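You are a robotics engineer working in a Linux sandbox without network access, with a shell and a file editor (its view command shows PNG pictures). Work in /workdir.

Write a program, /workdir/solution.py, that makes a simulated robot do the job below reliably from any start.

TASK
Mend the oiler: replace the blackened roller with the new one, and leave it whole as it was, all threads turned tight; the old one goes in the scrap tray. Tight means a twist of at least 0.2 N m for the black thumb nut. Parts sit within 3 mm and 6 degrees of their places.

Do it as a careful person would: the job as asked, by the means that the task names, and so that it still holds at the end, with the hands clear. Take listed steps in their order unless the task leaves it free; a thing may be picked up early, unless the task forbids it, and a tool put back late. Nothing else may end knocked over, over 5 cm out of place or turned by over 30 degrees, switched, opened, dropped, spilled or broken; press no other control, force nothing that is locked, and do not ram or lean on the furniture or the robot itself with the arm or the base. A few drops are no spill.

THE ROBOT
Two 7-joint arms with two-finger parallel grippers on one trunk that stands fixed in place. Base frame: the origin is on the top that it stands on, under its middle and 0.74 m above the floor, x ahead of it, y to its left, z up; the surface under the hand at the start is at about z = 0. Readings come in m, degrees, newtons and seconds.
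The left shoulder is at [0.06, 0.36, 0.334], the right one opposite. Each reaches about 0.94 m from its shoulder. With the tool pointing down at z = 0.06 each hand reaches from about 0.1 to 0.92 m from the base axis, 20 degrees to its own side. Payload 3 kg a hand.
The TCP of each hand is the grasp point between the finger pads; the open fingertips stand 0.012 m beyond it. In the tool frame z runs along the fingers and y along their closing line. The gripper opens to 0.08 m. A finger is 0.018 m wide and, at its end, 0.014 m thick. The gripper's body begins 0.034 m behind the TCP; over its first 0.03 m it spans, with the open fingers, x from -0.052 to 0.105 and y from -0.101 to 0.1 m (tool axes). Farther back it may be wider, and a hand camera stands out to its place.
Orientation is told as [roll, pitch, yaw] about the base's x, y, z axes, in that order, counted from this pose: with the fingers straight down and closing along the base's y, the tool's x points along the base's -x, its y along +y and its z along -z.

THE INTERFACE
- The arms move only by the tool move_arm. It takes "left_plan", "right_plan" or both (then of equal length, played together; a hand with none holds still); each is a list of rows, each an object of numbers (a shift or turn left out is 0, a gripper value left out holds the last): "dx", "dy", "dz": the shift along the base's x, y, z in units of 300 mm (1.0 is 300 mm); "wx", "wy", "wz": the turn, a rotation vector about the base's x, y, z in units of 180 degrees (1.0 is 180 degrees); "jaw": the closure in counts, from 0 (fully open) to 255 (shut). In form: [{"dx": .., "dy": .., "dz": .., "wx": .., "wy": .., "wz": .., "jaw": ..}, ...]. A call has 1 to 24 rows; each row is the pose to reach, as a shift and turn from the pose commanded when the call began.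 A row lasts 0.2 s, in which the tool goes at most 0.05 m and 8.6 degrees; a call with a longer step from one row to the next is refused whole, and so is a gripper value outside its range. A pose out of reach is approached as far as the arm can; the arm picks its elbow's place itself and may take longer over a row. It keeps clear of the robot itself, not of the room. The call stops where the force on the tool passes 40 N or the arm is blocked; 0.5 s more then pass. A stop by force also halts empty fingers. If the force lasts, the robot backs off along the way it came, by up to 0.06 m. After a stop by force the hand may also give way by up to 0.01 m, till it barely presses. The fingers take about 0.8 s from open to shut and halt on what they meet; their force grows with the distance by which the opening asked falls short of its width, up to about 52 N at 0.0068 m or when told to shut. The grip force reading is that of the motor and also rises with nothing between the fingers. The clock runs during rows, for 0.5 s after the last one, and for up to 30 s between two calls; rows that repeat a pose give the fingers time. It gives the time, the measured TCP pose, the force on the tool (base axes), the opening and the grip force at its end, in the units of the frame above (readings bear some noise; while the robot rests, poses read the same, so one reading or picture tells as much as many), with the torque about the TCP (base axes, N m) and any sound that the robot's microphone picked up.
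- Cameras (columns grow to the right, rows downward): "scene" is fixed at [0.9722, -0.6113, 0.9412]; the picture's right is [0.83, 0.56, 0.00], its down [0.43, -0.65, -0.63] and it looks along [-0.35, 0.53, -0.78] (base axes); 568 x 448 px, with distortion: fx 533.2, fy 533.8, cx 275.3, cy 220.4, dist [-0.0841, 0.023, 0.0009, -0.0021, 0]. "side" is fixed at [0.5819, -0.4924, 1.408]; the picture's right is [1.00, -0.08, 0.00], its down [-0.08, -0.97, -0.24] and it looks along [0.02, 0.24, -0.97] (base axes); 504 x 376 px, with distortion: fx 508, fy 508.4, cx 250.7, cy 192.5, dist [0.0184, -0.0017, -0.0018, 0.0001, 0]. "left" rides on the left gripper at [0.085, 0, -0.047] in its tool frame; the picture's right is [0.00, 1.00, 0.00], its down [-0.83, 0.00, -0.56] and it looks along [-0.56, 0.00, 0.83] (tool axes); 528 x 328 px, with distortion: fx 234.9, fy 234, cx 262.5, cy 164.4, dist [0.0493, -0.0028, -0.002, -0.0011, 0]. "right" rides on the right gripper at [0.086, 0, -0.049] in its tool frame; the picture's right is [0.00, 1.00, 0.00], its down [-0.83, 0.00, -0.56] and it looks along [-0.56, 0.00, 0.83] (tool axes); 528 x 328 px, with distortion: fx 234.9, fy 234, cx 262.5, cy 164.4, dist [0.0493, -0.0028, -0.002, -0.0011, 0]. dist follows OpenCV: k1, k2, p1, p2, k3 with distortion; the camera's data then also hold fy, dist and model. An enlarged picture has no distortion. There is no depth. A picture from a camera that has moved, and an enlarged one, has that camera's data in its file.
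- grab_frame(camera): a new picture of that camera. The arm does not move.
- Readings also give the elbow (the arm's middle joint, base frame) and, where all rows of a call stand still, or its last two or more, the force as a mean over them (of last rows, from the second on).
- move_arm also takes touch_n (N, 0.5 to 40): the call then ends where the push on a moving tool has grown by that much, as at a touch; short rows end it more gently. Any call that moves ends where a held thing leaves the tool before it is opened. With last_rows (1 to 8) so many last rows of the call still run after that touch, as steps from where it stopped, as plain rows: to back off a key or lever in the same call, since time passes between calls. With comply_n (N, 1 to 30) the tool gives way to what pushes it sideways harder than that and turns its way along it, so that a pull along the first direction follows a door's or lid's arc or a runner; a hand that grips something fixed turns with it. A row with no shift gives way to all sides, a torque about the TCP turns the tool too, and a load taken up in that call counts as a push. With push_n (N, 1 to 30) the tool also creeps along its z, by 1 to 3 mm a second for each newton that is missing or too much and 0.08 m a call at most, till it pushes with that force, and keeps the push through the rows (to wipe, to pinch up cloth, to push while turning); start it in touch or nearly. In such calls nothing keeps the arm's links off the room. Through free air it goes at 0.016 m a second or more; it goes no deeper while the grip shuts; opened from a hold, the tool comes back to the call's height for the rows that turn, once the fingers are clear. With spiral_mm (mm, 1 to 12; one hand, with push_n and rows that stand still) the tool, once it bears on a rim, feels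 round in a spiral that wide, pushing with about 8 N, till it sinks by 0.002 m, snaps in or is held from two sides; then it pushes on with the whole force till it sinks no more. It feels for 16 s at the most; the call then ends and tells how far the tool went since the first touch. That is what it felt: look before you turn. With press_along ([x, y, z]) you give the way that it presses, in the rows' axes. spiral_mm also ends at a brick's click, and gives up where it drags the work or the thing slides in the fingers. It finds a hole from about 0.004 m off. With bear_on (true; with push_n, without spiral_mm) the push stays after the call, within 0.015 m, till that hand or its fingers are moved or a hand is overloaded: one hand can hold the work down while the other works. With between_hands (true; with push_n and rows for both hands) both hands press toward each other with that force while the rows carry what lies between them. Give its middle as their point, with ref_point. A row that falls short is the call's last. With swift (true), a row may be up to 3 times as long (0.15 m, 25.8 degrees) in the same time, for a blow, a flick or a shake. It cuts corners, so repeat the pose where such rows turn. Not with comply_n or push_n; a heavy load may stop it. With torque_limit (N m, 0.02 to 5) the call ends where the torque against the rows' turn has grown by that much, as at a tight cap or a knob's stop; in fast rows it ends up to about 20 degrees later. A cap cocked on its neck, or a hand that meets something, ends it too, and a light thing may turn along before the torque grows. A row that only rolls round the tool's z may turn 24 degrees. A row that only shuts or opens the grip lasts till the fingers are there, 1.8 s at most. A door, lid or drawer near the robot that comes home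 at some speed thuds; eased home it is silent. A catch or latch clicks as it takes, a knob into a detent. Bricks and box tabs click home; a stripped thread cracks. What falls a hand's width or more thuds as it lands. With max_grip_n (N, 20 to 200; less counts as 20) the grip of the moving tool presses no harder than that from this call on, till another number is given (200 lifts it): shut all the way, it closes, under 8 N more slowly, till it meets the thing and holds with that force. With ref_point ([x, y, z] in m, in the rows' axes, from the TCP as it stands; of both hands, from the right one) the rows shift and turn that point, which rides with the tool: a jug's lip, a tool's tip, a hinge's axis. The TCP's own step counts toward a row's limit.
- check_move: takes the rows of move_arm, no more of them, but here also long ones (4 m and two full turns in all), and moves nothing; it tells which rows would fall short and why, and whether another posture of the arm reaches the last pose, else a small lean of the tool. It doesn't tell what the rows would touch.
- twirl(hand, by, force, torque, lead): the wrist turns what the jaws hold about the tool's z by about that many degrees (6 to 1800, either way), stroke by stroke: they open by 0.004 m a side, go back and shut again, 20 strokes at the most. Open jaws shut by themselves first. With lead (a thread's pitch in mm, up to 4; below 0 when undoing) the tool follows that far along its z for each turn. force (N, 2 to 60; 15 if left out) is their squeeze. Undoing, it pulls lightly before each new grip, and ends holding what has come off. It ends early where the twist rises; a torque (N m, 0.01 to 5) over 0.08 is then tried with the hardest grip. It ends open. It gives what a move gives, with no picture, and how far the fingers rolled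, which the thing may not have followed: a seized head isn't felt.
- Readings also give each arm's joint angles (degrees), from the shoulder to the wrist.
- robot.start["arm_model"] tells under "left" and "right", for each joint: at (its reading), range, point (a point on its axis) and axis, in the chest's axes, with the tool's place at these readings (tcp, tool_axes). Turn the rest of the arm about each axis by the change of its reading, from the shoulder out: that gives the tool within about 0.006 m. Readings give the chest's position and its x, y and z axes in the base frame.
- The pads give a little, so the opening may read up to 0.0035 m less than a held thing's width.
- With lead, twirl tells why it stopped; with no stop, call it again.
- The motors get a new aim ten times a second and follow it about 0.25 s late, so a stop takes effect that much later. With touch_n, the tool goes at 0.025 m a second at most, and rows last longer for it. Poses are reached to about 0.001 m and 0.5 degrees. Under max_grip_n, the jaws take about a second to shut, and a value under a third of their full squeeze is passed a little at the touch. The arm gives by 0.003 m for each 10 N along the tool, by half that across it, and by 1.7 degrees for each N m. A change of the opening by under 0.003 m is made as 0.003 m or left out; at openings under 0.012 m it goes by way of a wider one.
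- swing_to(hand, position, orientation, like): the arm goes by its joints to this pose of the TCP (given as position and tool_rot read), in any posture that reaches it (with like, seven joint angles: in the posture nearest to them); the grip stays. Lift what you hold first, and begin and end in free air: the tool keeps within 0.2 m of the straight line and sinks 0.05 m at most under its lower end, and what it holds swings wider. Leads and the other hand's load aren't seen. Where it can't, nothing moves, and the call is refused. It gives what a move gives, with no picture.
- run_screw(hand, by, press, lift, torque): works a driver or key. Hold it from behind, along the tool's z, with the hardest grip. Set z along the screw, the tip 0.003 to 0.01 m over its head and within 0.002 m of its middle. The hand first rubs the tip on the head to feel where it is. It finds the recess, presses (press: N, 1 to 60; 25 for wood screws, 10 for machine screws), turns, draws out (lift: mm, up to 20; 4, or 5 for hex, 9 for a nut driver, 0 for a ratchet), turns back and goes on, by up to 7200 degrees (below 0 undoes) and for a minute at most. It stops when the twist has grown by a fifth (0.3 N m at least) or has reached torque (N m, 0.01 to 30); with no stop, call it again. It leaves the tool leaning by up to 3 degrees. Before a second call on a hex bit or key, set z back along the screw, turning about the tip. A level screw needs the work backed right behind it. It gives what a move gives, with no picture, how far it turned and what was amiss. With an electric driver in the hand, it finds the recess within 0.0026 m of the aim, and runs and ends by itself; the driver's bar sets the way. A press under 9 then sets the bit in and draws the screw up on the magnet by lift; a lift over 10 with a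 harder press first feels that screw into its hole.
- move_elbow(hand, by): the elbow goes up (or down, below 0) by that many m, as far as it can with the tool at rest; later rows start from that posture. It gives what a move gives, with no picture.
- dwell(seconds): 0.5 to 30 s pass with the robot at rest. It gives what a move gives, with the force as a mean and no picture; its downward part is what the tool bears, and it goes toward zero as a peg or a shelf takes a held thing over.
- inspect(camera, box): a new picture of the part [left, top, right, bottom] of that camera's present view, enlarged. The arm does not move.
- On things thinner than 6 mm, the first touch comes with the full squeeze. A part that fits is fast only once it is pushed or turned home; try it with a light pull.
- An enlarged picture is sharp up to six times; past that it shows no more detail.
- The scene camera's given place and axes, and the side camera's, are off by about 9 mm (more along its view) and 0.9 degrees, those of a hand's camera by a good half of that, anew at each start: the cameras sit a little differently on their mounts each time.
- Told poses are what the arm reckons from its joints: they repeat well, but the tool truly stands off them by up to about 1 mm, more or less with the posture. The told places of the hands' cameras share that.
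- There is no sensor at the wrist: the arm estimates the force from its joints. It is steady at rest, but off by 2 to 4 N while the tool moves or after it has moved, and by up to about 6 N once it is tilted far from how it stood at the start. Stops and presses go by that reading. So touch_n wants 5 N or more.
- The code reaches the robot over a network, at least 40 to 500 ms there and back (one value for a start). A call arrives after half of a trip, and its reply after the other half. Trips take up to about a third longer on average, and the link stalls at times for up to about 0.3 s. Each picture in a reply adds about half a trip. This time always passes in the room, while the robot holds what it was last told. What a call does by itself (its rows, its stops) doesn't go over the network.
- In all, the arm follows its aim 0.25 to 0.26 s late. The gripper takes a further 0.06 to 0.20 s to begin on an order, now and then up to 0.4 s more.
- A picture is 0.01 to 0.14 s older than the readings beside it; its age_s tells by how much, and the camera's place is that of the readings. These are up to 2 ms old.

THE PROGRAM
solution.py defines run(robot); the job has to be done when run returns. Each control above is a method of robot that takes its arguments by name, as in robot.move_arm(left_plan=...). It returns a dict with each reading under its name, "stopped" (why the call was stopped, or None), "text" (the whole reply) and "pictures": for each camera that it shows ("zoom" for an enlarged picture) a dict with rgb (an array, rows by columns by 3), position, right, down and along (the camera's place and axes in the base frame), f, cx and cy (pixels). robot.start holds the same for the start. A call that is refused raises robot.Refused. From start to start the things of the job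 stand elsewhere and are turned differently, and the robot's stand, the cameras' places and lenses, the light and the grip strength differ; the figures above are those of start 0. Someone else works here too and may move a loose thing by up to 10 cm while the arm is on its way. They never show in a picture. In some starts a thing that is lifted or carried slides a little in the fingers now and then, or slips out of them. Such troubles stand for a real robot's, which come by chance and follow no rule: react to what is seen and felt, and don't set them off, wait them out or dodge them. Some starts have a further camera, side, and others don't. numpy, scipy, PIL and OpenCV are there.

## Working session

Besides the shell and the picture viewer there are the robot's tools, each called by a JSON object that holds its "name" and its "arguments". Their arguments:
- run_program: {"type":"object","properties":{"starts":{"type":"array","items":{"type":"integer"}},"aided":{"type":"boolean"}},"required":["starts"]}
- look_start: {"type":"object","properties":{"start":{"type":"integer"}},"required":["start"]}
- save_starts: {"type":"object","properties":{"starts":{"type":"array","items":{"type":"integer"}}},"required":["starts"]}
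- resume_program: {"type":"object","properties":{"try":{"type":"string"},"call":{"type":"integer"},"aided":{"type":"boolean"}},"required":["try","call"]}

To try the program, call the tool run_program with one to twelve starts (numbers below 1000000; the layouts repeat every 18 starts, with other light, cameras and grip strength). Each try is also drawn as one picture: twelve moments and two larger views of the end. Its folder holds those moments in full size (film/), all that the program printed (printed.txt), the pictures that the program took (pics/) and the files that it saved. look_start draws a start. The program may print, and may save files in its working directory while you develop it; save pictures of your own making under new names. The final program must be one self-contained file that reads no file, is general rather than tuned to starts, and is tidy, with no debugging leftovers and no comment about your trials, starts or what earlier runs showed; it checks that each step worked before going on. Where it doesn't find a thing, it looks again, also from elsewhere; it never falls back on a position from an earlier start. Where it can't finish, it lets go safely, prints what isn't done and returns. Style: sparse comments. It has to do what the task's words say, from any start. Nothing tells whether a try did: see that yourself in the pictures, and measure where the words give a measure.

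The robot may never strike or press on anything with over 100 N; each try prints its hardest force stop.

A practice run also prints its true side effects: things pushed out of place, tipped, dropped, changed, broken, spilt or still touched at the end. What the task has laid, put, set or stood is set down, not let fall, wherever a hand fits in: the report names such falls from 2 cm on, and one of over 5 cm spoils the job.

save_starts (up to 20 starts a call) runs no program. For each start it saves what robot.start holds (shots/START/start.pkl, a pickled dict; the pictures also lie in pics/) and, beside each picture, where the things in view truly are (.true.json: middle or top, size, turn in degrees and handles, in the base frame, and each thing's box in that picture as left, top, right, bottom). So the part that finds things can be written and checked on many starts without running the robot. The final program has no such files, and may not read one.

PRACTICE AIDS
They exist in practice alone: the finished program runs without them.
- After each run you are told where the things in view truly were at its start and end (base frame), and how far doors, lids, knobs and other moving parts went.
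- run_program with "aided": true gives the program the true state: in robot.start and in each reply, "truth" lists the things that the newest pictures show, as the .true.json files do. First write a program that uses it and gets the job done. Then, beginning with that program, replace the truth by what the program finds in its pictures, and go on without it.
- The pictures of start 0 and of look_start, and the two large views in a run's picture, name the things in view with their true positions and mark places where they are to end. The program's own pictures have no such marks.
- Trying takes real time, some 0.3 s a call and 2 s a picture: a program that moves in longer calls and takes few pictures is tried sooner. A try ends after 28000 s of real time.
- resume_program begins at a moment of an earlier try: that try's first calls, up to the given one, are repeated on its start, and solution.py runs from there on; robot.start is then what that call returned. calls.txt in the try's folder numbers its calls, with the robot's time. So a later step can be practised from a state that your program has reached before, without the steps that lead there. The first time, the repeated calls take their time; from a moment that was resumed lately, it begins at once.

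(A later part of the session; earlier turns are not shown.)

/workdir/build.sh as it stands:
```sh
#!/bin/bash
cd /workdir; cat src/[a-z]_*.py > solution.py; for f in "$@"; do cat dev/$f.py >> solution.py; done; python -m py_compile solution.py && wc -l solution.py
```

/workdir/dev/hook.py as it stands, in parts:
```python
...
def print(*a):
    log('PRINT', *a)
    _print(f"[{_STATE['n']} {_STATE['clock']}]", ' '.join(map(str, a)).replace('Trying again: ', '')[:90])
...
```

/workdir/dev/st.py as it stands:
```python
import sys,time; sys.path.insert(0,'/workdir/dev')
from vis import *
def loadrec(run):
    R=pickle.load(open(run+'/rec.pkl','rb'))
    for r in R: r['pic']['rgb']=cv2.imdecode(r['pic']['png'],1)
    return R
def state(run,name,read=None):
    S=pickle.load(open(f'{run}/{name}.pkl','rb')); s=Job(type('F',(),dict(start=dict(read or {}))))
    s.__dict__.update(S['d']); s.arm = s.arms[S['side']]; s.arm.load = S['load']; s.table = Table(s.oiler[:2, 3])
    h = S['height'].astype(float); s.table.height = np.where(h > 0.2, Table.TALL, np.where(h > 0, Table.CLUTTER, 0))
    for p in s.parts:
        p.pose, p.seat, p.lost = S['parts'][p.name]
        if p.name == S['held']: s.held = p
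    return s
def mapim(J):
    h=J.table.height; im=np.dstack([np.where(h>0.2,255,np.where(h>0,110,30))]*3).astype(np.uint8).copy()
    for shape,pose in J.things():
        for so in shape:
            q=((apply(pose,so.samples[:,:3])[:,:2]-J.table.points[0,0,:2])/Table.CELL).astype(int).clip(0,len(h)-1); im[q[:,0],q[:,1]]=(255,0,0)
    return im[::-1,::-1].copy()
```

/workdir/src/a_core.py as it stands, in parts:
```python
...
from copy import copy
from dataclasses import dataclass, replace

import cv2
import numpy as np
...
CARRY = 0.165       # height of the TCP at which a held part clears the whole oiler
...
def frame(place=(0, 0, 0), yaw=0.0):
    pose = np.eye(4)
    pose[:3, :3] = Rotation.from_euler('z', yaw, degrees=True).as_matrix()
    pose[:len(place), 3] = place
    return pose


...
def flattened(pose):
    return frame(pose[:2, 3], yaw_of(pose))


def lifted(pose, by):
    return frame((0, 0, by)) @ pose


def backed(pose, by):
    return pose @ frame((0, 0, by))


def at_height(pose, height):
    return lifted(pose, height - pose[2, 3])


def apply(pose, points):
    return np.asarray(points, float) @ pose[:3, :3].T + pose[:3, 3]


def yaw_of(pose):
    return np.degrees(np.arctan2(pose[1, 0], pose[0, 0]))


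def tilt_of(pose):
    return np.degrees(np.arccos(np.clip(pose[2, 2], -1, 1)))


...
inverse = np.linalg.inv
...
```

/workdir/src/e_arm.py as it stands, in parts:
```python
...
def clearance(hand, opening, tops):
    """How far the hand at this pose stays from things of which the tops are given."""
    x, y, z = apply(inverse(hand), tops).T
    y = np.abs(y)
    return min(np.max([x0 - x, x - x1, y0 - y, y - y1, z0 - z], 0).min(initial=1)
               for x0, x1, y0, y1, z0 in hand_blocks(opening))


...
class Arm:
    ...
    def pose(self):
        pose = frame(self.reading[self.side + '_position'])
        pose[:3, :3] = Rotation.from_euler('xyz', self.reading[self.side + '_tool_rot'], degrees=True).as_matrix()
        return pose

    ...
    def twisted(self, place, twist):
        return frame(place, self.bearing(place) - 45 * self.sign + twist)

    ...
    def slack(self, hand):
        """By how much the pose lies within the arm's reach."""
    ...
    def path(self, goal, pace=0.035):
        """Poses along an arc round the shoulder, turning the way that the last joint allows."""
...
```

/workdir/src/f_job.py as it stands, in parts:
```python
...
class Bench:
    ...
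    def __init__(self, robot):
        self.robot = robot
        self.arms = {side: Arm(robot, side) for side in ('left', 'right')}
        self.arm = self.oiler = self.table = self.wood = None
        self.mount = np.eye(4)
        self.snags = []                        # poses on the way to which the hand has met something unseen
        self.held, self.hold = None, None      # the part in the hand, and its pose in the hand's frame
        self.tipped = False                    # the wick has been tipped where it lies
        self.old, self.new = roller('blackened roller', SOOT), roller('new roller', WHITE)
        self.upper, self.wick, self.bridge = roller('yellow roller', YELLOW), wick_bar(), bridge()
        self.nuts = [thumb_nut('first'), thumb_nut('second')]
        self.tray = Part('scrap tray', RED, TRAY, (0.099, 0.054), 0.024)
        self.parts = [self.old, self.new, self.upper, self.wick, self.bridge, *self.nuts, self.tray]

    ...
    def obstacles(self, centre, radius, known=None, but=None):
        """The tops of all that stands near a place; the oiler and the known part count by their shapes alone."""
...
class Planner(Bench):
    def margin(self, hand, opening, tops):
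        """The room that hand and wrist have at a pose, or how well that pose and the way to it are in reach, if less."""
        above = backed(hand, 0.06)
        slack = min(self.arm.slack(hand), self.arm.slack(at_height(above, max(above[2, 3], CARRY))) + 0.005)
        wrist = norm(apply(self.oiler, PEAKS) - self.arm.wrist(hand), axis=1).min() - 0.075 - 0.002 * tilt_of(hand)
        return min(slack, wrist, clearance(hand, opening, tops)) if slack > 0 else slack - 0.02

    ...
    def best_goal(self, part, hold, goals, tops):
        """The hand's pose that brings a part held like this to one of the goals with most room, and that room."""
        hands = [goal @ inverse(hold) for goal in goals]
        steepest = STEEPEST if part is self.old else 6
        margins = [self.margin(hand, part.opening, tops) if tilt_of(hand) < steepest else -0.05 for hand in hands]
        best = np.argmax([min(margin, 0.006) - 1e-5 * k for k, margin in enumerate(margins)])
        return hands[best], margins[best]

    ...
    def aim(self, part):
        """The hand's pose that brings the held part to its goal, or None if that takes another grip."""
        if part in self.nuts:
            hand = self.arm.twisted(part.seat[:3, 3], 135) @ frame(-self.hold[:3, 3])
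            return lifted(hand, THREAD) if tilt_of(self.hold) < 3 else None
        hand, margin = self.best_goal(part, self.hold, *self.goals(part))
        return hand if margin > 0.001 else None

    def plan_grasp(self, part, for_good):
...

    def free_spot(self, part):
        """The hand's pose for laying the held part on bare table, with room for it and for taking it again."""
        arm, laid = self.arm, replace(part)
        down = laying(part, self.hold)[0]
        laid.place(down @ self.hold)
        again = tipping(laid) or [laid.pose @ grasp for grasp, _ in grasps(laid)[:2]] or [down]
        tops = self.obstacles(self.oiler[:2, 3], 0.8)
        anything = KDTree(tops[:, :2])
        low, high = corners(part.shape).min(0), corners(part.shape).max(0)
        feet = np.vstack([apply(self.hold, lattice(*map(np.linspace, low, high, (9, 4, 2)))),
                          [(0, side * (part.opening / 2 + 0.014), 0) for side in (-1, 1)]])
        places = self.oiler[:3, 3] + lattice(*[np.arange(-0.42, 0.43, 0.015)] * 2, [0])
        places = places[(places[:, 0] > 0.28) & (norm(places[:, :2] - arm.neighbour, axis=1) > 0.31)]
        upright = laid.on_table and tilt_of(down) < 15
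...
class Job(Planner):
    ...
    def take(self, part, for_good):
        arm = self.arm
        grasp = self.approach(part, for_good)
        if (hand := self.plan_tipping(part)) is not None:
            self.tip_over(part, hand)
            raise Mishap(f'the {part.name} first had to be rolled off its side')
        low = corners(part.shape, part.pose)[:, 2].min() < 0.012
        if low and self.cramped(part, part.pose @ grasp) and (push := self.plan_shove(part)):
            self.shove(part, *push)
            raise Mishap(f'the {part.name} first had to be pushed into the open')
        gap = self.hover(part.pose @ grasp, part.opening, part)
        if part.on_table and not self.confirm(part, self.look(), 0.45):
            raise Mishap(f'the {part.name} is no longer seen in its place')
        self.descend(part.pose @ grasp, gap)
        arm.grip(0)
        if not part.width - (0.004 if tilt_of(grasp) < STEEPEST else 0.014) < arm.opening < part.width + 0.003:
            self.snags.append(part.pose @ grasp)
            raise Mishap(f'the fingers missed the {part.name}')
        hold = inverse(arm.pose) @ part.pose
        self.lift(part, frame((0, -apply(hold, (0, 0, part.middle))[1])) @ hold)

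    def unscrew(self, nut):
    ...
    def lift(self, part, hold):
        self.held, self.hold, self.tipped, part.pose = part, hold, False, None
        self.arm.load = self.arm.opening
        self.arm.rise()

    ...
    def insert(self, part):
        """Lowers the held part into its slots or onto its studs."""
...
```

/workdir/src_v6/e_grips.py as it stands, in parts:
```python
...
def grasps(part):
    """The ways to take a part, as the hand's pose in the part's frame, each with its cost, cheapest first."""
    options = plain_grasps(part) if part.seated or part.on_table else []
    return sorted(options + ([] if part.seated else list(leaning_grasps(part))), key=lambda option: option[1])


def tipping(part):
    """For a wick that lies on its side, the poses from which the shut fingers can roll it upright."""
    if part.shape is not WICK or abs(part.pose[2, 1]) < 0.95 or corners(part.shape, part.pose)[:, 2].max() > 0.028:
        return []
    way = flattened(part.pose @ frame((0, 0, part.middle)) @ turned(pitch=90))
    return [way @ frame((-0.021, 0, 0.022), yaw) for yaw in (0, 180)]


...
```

```bash
cd /workdir && grep -H MOVED runs/*/log.txt | cut -c1-150 | head -20; cat > /tmp/t1.py <<'EOF'
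import sys; sys.path.insert(0,'/workdir/dev')
from st import *
run='runs/034_start126'
R=loadrec(run); r=next(r for r in R if r['n']>=176)
J=state(run,'stateL346',r['read'])
part=J.old; part.pose=frame((0.616,-0.002),90); part.lost=False
goals,tops=J.goals(part)
for g,c in grasps(part):
    if g[0,3]>-0.02 or abs(yaw_of(g))>90 or g[0,2]<-0.01 and 0: continue
    best=None
    for goal in goals:
        h=goal@g; above=backed(h,0.06)
        t=(J.margin(h,part.opening,tops),J.arm.slack(h),J.arm.slack(at_height(above,max(above[2,3],CARRY)))+0.005,clearance(h,part.opening,tops))
        if best is None or t[0]>best[0]: best=t
    print(g[:3,3].round(3),round(np.degrees(np.arcsin(g[0,2]))),'cost',round(c,4),np.round(best,4))
im=mapim(J); cv2.imwrite('/tmp/a.png',cv2.resize(im,None,fx=2,fy=2,interpolation=0)[...,::-1])
EOF
python /tmp/t1.py
```

```text
runs/012_start3/log.txt:   MOVED oiler leaflet [0.608, -0.196, 0.133] [0.604, -0.202, 0.133]
runs/012_start3/log.txt:   MOVED oiler leaflet [0.604, -0.202, 0.133] [0.686, -0.188, 0.133]
runs/016_start59/log.txt:   MOVED scrap tray [0.765, -0.03, 0.015] [0.763, -0.021, 0.015]
runs/016_start62/log.txt:   MOVED wooden roller rest [0.79, -0.16, 0.016] [0.796, -0.16, 0.016]
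runs/030_start120/log.txt:   MOVED scrap tray [0.866, -0.03, 0.015] [0.868, -0.026, 0.015]
runs/030_start120/log.txt:   MOVED scrap tray [0.868, -0.026, 0.015] [0.867, -0.035, 0.015]
runs/030_start120/log.txt:   MOVED scrap tray [0.867, -0.035, 0.015] [0.871, -0.024, 0.015]
runs/030_start120/log.txt:   MOVED oiler leaflet [0.672, 0.222, 0.133] [0.678, 0.237, 0.133]
runs/030_start120/log.txt:   MOVED scrap tray [0.871, -0.027, 0.015] [0.87, -0.036, 0.015]
runs/030_start120/log.txt:   MOVED scrap tray [0.872, -0.035, 0.015] [0.873, -0.025, 0.015]
runs/030_start120/log.txt:   MOVED scrap tray [0.873, -0.025, 0.015] [0.872, -0.034, 0.015]
runs/030_start120/log.txt:   MOVED scrap tray [0.872, -0.034, 0.015] [0.873, -0.026, 0.015]
runs/030_start120/log.txt:   MOVED scrap tray [0.873, -0.026, 0.015] [0.873, -0.035, 0.015]
runs/030_start120/log.txt:   MOVED scrap tray [0.873, -0.035, 0.015] [0.872, -0.023, 0.015]
runs/030_start120/log.txt:   MOVED scrap tray [0.872, -0.023, 0.015] [0.871, -0.033, 0.015]
runs/030_start120/log.txt:   MOVED scrap tray [0.871, -0.034, 0.015] [0.872, -0.026, 0.015]
runs/030_start120/log.txt:   MOVED scrap tray [0.872, -0.026, 0.015] [0.872, -0.037, 0.015]
runs/030_start120/log.txt:   MOVED scrap tray [0.872, -0.037, 0.015] [0.87, -0.022, 0.015]
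runs/030_start120/log.txt:   MOVED scrap tray [0.87, -0.026, 0.015] [0.868, -0.034, 0.015]
runs/030_start120/log.txt:   MOVED scrap tray [0.868, -0.034, 0.015] [0.865, -0.039, 0.015]
[-0.024  0.     0.018] 0 cost 0.0005 [-0.0661 -0.0461 -0.0354  0.0058]
[-0.028  0.     0.018] 0 cost 0.0006 [-0.0625 -0.0425 -0.0317  0.0058]
[-0.032  0.     0.018] 0 cost 0.0007 [-0.0589 -0.0389 -0.028   0.0058]
[-0.036  0.     0.018] 0 cost 0.0008 [-0.0552 -0.0352 -0.0244  0.0058]
[-0.02   0.     0.018] 0 cost 0.0056 [-0.0698 -0.0498 -0.039   0.0058]
[-0.03   0.     0.018] 0 cost 0.0059 [-0.0607 -0.0407 -0.0299  0.0058]
[-0.02   0.     0.018] -5 cost 0.0061 [-0.0545 -0.0345 -0.0174  0.0049]
[-0.02   0.     0.018] 5 cost 0.0061 [-0.086  -0.066  -0.0613  0.0049]
[-0.04   0.     0.018] 0 cost 0.0062 [-0.0516 -0.0316 -0.0207  0.0058]
[-0.03   0.     0.018] -5 cost 0.0064 [-0.0455 -0.0255 -0.0082  0.0047]
[-0.03   0.     0.018] 5 cost 0.0064 [-0.0768 -0.0568 -0.0521  0.0047]
[-0.024  0.     0.024] 0 cost 0.0065 [-0.0653 -0.0453 -0.0354  0.0105]
[-0.028  0.     0.024] 0 cost 0.0066 [-0.0617 -0.0417 -0.0317  0.0105]
[-0.02   0.     0.018] -10 cost 0.0066 [-0.0404 -0.0204  0.0035  0.0038]
[-0.02   0.     0.018] 10 cost 0.0066 [-0.0766 -0.0566 -0.0331  0.004 ]
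[-0.04   0.     0.018] -5 cost 0.0067 [-0.0365 -0.0165  0.0009  0.0053]
[-0.04   0.     0.018] 5 cost 0.0067 [-0.0677 -0.0477 -0.0429  0.0047]
[-0.032  0.     0.024] 0 cost 0.0067 [-0.0581 -0.0381 -0.028   0.0105]
[-0.036  0.     0.024] 0 cost 0.0068 [-0.0544 -0.0344 -0.0244  0.0105]
[-0.03   0.     0.018] -10 cost 0.0069 [-0.0314 -0.0114  0.0125  0.0038]
[-0.03   0.     0.018] 10 cost 0.0069 [-0.0857 -0.0657 -0.0423  0.0038]
[-0.02   0.     0.018] -15 cost 0.0071 [-0.0275 -0.0075  0.0232  0.0031]
[-0.02   0.     0.018] 15 cost 0.0071 [-0.0635 -0.0435 -0.0132  0.0031]
[-0.04   0.     0.018] -10 cost 0.0072 [-0.0224 -0.0024  0.0216  0.0047]
[-0.04   0.     0.018] 10 cost 0.0072 [-0.0855 -0.0646 -0.0655  0.0038]
[-0.03   0.     0.018] -15 cost 0.0074 [0.0014 0.0014 0.0323 0.0033]
[-0.03   0.     0.018] 15 cost 0.0074 [-0.0726 -0.0526 -0.0223  0.0033]
[-0.02   0.     0.018] -20 cost 0.0076 [-0.0154  0.004   0.0418  0.003 ]
[-0.02   0.     0.018] 20 cost 0.0076 [-0.0518 -0.0318  0.0056  0.003 ]
[-0.04   0.     0.018] -15 cost 0.0077 [0.003  0.0104 0.0413 0.004 ]
[-0.04   0.     0.018] 15 cost 0.0077 [-0.0816 -0.0616 -0.0315  0.0031]
[-0.03   0.     0.018] -20 cost 0.0079 [-0.0154  0.004   0.0418  0.003 ]
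[-0.03   0.     0.018] 20 cost 0.0079 [-0.0608 -0.0408 -0.0036  0.003 ]
[-0.02   0.     0.018] -25 cost 0.0081 [-0.0238 -0.0038  0.0409 -0.002 ]
[-0.02   0.     0.018] 25 cost 0.0081 [-0.0416 -0.0216  0.0228  0.003 ]
[-0.04   0.     0.018] -20 cost 0.0082 [-0.0154  0.004   0.0418  0.003 ]
[-0.04   0.     0.018] 20 cost 0.0082 [-0.0698 -0.0498 -0.0127  0.003 ]
[-0.03   0.     0.018] -25 cost 0.0084 [-0.0371  0.0051  0.05    0.003 ]
[-0.03   0.     0.018] 25 cost 0.0084 [-0.0506 -0.0306  0.0138  0.003 ]
[-0.02   0.     0.018] 30 cost 0.0086 [-0.033  -0.013   0.0385  0.003 ]
[-0.04   0.     0.018] -25 cost 0.0087 [-0.0401  0.0139  0.0589  0.003 ]
[-0.04   0.     0.018] 25 cost 0.0087 [-0.0595 -0.0395  0.0047  0.003 ]
[-0.03   0.     0.018] 30 cost 0.0089 [-0.0419 -0.0219  0.0295  0.003 ]
[-0.04   0.     0.018] 30 cost 0.0092 [-0.0509 -0.0309  0.0204  0.003 ]
[-0.02   0.     0.021] -30 cost 0.0092 [-0.0566  0.0054  0.0566 -0.0002]
[-0.03   0.     0.021] -30 cost 0.0095 [-0.0597  0.0143  0.0606  0.0043]
[-0.04   0.     0.021] -30 cost 0.0098 [-0.0617  0.0231  0.0592  0.0041]
[-0.02   0.     0.031] -35 cost 0.0113 [-0.0746  0.0148  0.0537 -0.0016]
[-0.03   0.     0.031] -35 cost 0.0116 [-0.0767  0.0236  0.0524  0.0066]
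[-0.04   0.     0.031] -35 cost 0.0119 [-0.0747  0.0402  0.0487  0.0097]
```

View /tmp/a.png

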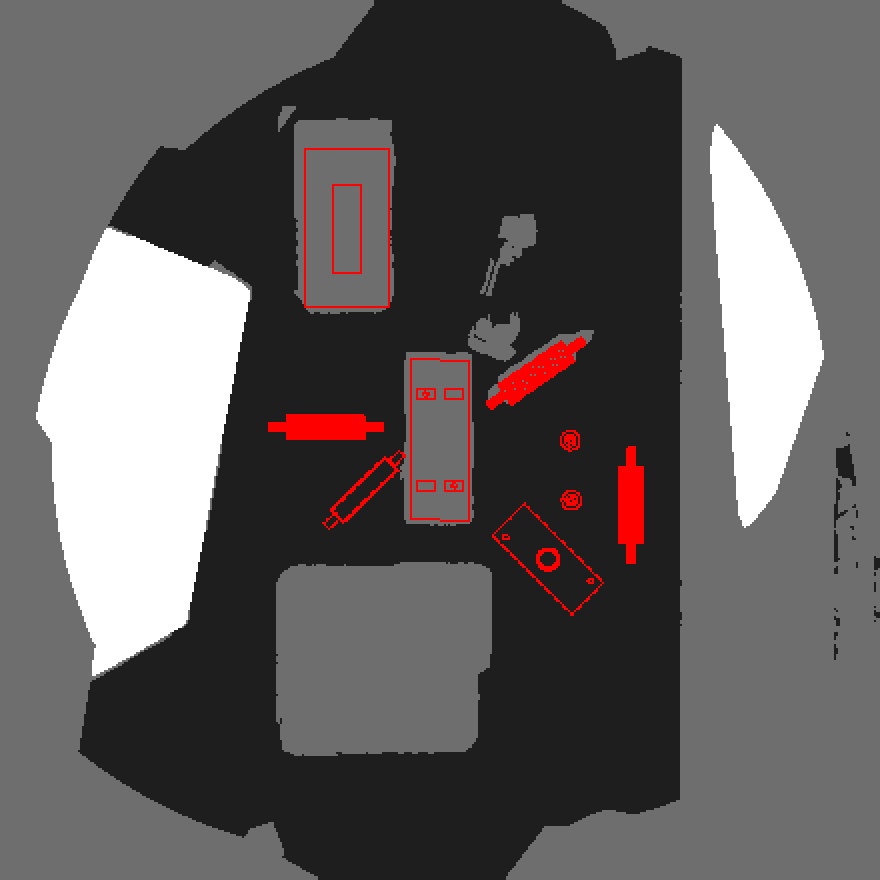

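```bash
cd /workdir && cat > dev/t_loop.py <<'EOF'
import sys,glob,os; sys.path.insert(0,'/workdir/dev')
from st import *
def sethand(J,P):
    h=J.arm.side; J.arm.reading[h+'_position']=P[:3,3]; J.arm.reading[h+'_tool_rot']=Rotation.from_matrix(P[:3,:3]).as_euler('xyz',degrees=True)
def put(J,part):
    out=''
    for k in range(5):
        g=J.plan_grasp(part,True); h=part.pose@g; m=J.margin(h,part.opening,J.obstacles(part.pose[:2,3],0.17,part))
        sethand(J,at_height(h,CARRY)); J.held,J.hold,part.pose=part,inverse(g),None
        H=J.aim(part); out+=f'{tilt_of(h):.0f}/{m*1000:.0f}'
        if H is not None:
            part.pose=H@J.hold if part is J.old else part.seat; J.held=None; return out+' '
        if NEW: J.snags.append(h)
        H=J.free_spot(part); part.pose=flattened(H@J.hold); J.held=None; sethand(J,at_height(H,CARRY)); out+='>'
    return out+'LOOP '
NEW='islice' in open('/workdir/src/f_job.py').read()
for run in sorted(sum((glob.glob(a) for a in sys.argv[1:]),[])):
    if not os.path.exists(run+'/state5.pkl'): continue
    t0=time.time(); J=state(run,'state5'); J.snags=[]; sethand(J,J.arm.twisted((*J.oiler[:2,3],CARRY),0))
    if J.tray.pose[0,3]<0.8: continue
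    print(run,J.tray.pose[:2,3].round(3),''.join(put(J,p) for p in (J.old,J.new,J.upper,J.wick,J.bridge)),round(time.time()-t0),flush=True)
EOF
timeout 560 python dev/t_loop.py 'runs/02[0489]*' 'runs/03[45]*' 2>&1 | tail -50
```

```text
runs/020_start66 [ 0.865 -0.029] 0/6>15/4 0/-6 0/6 0/6 0/6  4
runs/020_start67 [ 0.864 -0.028] 0/6>15/6 0/5>0/6 0/6 0/6 0/6  6
runs/020_start72 [ 0.863 -0.028] 0/6>15/6 0/4>0/6 0/6 0/6 0/6  6
runs/024_start76 [ 0.863 -0.029] 0/6>15/6 0/5 0/6 0/6 0/6  4
runs/024_start84 [ 0.864 -0.029] 0/6>15/6 0/-6 0/3 0/6 0/6  4
runs/024_start85 [ 0.864 -0.028] 0/6>15/6 0/5>0/6 0/6 0/-17 0/6  6
runs/028_start108 [ 0.865 -0.03 ] 0/6>15/6 0/6 0/6 0/6 0/6  4
runs/028_start112 [ 0.865 -0.028] 0/6>15/4 0/6 0/6 0/6 0/6  4
runs/028_start115 [ 0.864 -0.029] 0/6>15/6 0/5>0/6 0/6 0/6 0/6  6
runs/028_start116 [ 0.816 -0.03 ] 0/6>0/4 0/3>0/6 0/6 0/6 0/6  6
runs/029_start120 [ 0.865 -0.029] 0/6>0/6>0/6>0/6>0/6>LOOP 0/-6 0/6 0/6 0/6  13
runs/029_start121 [ 0.864 -0.029] 0/6>15/6 0/5>0/6 0/6 0/6 0/6  6
runs/034_start126 [ 0.865 -0.029] 0/6>0/6>0/6>0/6>0/6>LOOP 0/5 0/6 0/6 0/6  12
runs/034_start130 [ 0.864 -0.028] 0/6>15/6 0/5 0/6 0/6 0/6  4
runs/034_start138 [ 0.865 -0.028] 0/6>15/6 0/-6 0/6 0/3 0/6  4
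runs/035_start133 [ 0.864 -0.028] 0/6>15/4 0/6>0/6 0/6 0/6 0/6  7
runs/035_start134 [ 0.814 -0.028] 0/6>0/6 0/3>0/6 0/6 0/6 0/6  6
runs/035_start139 [ 0.863 -0.029] 0/6>15/6 0/5>0/6 0/6 0/6 0/6  6
```

```bash
cd /workdir && python - <<'EOF'
def sub(f,a,b):
    s=open(f).read(); assert s.count(a)==1,(f,a,s.count(a)); open(f,'w').write(s.replace(a,b))
J='src/f_job.py'
sub('src/a_core.py','from dataclasses import dataclass, replace\n','from dataclasses import dataclass, replace\nfrom itertools import islice\n')
sub(J,'''    def free_spot(self, part):
''','''    def regrips(self, part, laid):
        """The hand's best poses for taking a part again once it is laid like this, fit for its goal if any are."""
        ways = [grasp for grasp, _ in grasps(laid)]
        if laid.on_table and part not in self.nuts:
            goals = self.goals(part)
            ways = [*islice((way for way in ways if self.best_goal(part, inverse(way), *goals)[1] > 0.002), 2)] or ways
        return tipping(laid) or [laid.pose @ way for way in ways[:2]]

    def free_spot(self, part):
''')
sub(J,"again = tipping(laid) or [laid.pose @ grasp for grasp, _ in grasps(laid)[:2]] or [down]","again = self.regrips(part, laid) or [down]")
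sub(J,'''        hold = inverse(arm.pose) @ part.pose
        self.lift(part, frame((0, -apply(hold, (0, 0, part.middle))[1])) @ hold)
''','''        hand, hold = arm.pose, inverse(arm.pose) @ part.pose
        self.lift(part, frame((0, -apply(hold, (0, 0, part.middle))[1])) @ hold)
        if for_good and self.aim(part) is None:
            self.snags.append(hand)
''')
sub(J,"self.snags = []                        # poses on the way to which the hand has met something unseen","self.snags = []                        # poses of the hand that have been tried in vain")
EOF
timeout 560 python dev/t_loop.py 'runs/02[0489]*' 'runs/03[45]*' 2>&1 | tail -50
```

```text
runs/020_start66 [ 0.865 -0.029] 0/6>15/6 0/-6 0/6 0/6 0/6  5
runs/020_start67 [ 0.864 -0.028] 0/6>15/6 0/5>0/6 0/6 0/6 0/6  6
runs/020_start72 [ 0.863 -0.028] 0/6>15/5 0/4>0/6 0/6 0/6 0/6  7
runs/024_start76 [ 0.863 -0.029] 0/6>15/6 0/5 0/6 0/6 0/6  5
runs/024_start84 [ 0.864 -0.029] 0/6>15/6 0/-6 0/3 0/6 0/6  5
runs/024_start85 [ 0.864 -0.028] 0/6>15/6 0/5>0/6 0/6 0/-17 0/6  7
runs/028_start108 [ 0.865 -0.03 ] 0/6>15/6 0/6 0/6 0/6 0/6  4
runs/028_start112 [ 0.865 -0.028] 0/6>15/6 0/6 0/6 0/6 0/6  4
runs/028_start115 [ 0.864 -0.029] 0/6>15/6 0/5>0/6 0/6 0/6 0/6  6
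runs/028_start116 [ 0.816 -0.03 ] 0/6>0/6 0/3>0/6 0/6 0/6 0/6  6
runs/029_start120 [ 0.865 -0.029] 0/6>15/6 0/-6 0/6 0/6 0/6  4
runs/029_start121 [ 0.864 -0.029] 0/6>15/6 0/5>0/6 0/6 0/6 0/6  6
runs/034_start126 [ 0.865 -0.029] 0/6>15/6 0/5 0/6 0/6 0/6  4
runs/034_start130 [ 0.864 -0.028] 0/6>15/6 0/5 0/6 0/6 0/6  4
runs/034_start138 [ 0.865 -0.028] 0/6>15/6 0/-6 0/6 0/3 0/6  4
runs/035_start133 [ 0.864 -0.028] 0/6>15/4 0/6>0/6 0/6 0/6 0/6  7
runs/035_start134 [ 0.814 -0.028] 0/6>0/6 0/3>0/6 0/6 0/6 0/6  6
runs/035_start139 [ 0.863 -0.029] 0/6>15/6 0/5>0/6 0/6 0/6 0/6  6
```

```bash
cd /workdir && cat > dev/t_all.py <<'EOF'
import sys,glob,os; sys.path.insert(0,'/workdir/dev')
from st import *
def sethand(J,P):
    h=J.arm.side; J.arm.reading[h+'_position']=P[:3,3]; J.arm.reading[h+'_tool_rot']=Rotation.from_matrix(P[:3,:3]).as_euler('xyz',degrees=True)
def lay(J,part):
    H=J.free_spot(part); part.pose=flattened(H@J.hold); J.held=None; sethand(J,at_height(H,CARRY))
def off(J,part):
    if part in J.nuts: h=lifted(J.arm.twisted(part.seat[:3,3],135),part.grasp); g=frame((0,0,part.grasp))
    else: g=J.plan_grasp(part,False); h=part.pose@g
    sethand(J,at_height(h,CARRY)); J.held,J.hold,part.pose=part,inverse(g),None; lay(J,part)
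def put(J,part):
    out=''
    for k in range(5):
        g=J.plan_grasp(part,True); h=part.pose@g; m=J.margin(h,part.opening,J.obstacles(part.pose[:2,3],0.17,part))
        sethand(J,at_height(h,CARRY)); J.held,J.hold,part.pose=part,inverse(g),None
        H=J.aim(part); out+=f'{tilt_of(h):.0f}/{m*1000:.0f}'
        if H is not None:
            part.pose=H@J.hold if part is J.old else part.seat; J.held=None; sethand(J,at_height(H,CARRY)); return out+' '
        J.snags.append(h); lay(J,part); out+='>'
    return out+'LOOP '
for run in sorted(sum((glob.glob(a) for a in sys.argv[1:]),[])):
    if not os.path.exists(run+'/state0.pkl'): continue
    t0=time.time(); J=state(run,'state0'); J.snags=[]
    for p in J.parts[:-1]:
        if p is not J.new: p.pose=p.seat
    for p in (*J.nuts,J.bridge,J.wick,J.upper): off(J,p)
    print(run[5:],int(run.split('start')[1])%18,J.tray.pose[:2,3].round(2),''.join(put(J,p) for p in (J.old,J.new,J.upper,J.wick,J.bridge,*J.nuts[::-1])),round(time.time()-t0),flush=True)
EOF
(timeout 570 python dev/t_all.py 'runs/02[89]*' > /tmp/o1.txt 2>&1 &) ; timeout 570 python dev/t_all.py 'runs/03[45]*' > /tmp/o2.txt 2>&1; sleep 5; cat /tmp/o1.txt /tmp/o2.txt
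```

```text
028_start108 0 [ 0.86 -0.03] 0/6>15/6 0/6 0/6 0/6 0/6 0/6 0/6  13
028_start109 1 [0.34 0.03] 0/6 0/6 0/6 0/6 0/6 0/6 0/6  11
028_start110 2 [ 0.76 -0.03] 0/6 0/6 0/6 0/6 0/6 0/6 0/6  9
028_start111 3 [0.42 0.05] 0/6 45/-1>0/6 0/6 0/6 0/6 0/6 0/6  12
028_start112 4 [ 0.86 -0.03] 0/6>15/6 0/6 0/6 0/6 0/6 0/6 0/6  13
028_start113 5 [ 0.76 -0.03] 0/6 0/6 0/6 0/6 0/6 0/6 0/6  10
028_start114 6 [ 0.76 -0.03] 0/6 0/6>0/6 0/6 0/6 0/6 0/6 0/6  11
028_start115 7 [ 0.86 -0.03] 0/6>15/6 0/5>0/6 0/6 0/6 0/6 0/6 0/6  15
028_start116 8 [ 0.82 -0.03] 0/6>0/6 0/3>0/6 0/6 0/6 0/6 0/6 0/6  14
029_start117 9 [ 0.77 -0.03] 0/6 0/5>0/6 0/6 0/6 0/6 0/6 0/6  11
029_start118 10 [ 0.76 -0.03] 0/6 0/6 0/6 0/6 0/6 0/6 0/6  10
029_start119 11 [ 0.71 -0.03] 0/6 0/2 0/6 0/6 0/6 0/6 0/6  9
029_start120 12 [ 0.87 -0.03] 0/6>15/6 0/-6 0/6 0/6 0/6 0/6 0/6  13
029_start121 13 [ 0.86 -0.03] 0/5>15/6 0/5>0/6 0/6 0/6 0/6 0/6 0/6  15
029_start122 14 [0.38 0.41] 0/3 0/6 0/6 0/6 0/6 0/6 0/6  10
029_start123 15 [ 0.8  -0.06] 0/6 0/4>0/6 0/6 0/6 0/6 0/6 0/6  13
029_start124 16 [ 0.76 -0.03] 0/6 0/6 0/6 0/6 0/6 0/6 0/6  9
029_start125 17 [ 0.77 -0.03] 0/6 5/-9 0/6 0/6 0/6 0/6 0/6  10
034_start126 0 [ 0.87 -0.03] 0/6>15/6 0/6 0/6 0/6 0/6 0/6 0/6  13
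034_start127 1 [0.34 0.03] 0/6 0/6 0/6 0/6 0/6 0/6 0/6  11
034_start128 2 [ 0.76 -0.03] 0/6 0/6 0/6 0/6 0/6 0/6 0/6  9
034_start129 3 [0.42 0.05] 0/6 0/-6 0/6 0/6 0/6 0/6 0/6  10
034_start130 4 [ 0.86 -0.03] 0/6>15/6 0/5 0/6 0/6 0/6 0/6 0/6  13
034_start131 5 [ 0.76 -0.03] 0/6 0/6 0/6 0/6 0/6 0/6 0/6  10
034_start137 11 [ 0.71 -0.03] 0/6 0/3 0/6 0/6 0/6 0/6 0/6  9
034_start138 12 [ 0.86 -0.03] 0/6>15/6 0/-6 0/6 0/6 0/6 0/6 0/6  13
035_start132 6 [ 0.76 -0.03] 0/6 0/6>0/6 0/6 0/6 0/6 0/6 0/6  11
035_start133 7 [ 0.86 -0.03] 0/6>15/6 0/6>0/6 0/6 0/6 0/6 0/6 0/6  15
035_start134 8 [ 0.81 -0.03] 0/6>0/6 0/3>0/6 0/6 0/6 0/6 0/6 0/6  14
035_start135 9 [ 0.76 -0.03] 0/6 0/5>0/6 0/6 0/6 0/6 0/6 0/6  11
035_start136 10 [ 0.76 -0.03] 0/6 0/6 0/6 0/6 0/6 0/6 0/6  9
035_start139 13 [ 0.86 -0.03] 0/6>15/6 0/5>0/6 0/6 0/6 0/6 0/6 0/6  15
035_start140 14 [0.38 0.41] 0/3 0/6 0/6 0/6 0/6 0/6 0/6  10
035_start141 15 [ 0.8  -0.06] 0/6 0/4>0/6 0/6 0/6 0/6 0/6 0/6  13
035_start142 16 [ 0.76 -0.03] 0/6 0/6 0/6 0/6 0/6 0/6 0/6  9
035_start143 17 [ 0.76 -0.03] 0/6 0/-6>0/5 0/6 0/6 0/6 0/6 0/6  11
```

```bash
cd /workdir && rm -rf src_v7 && cp -r src src_v7 && ./build.sh hook
```

```text
1578 solution.py
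```

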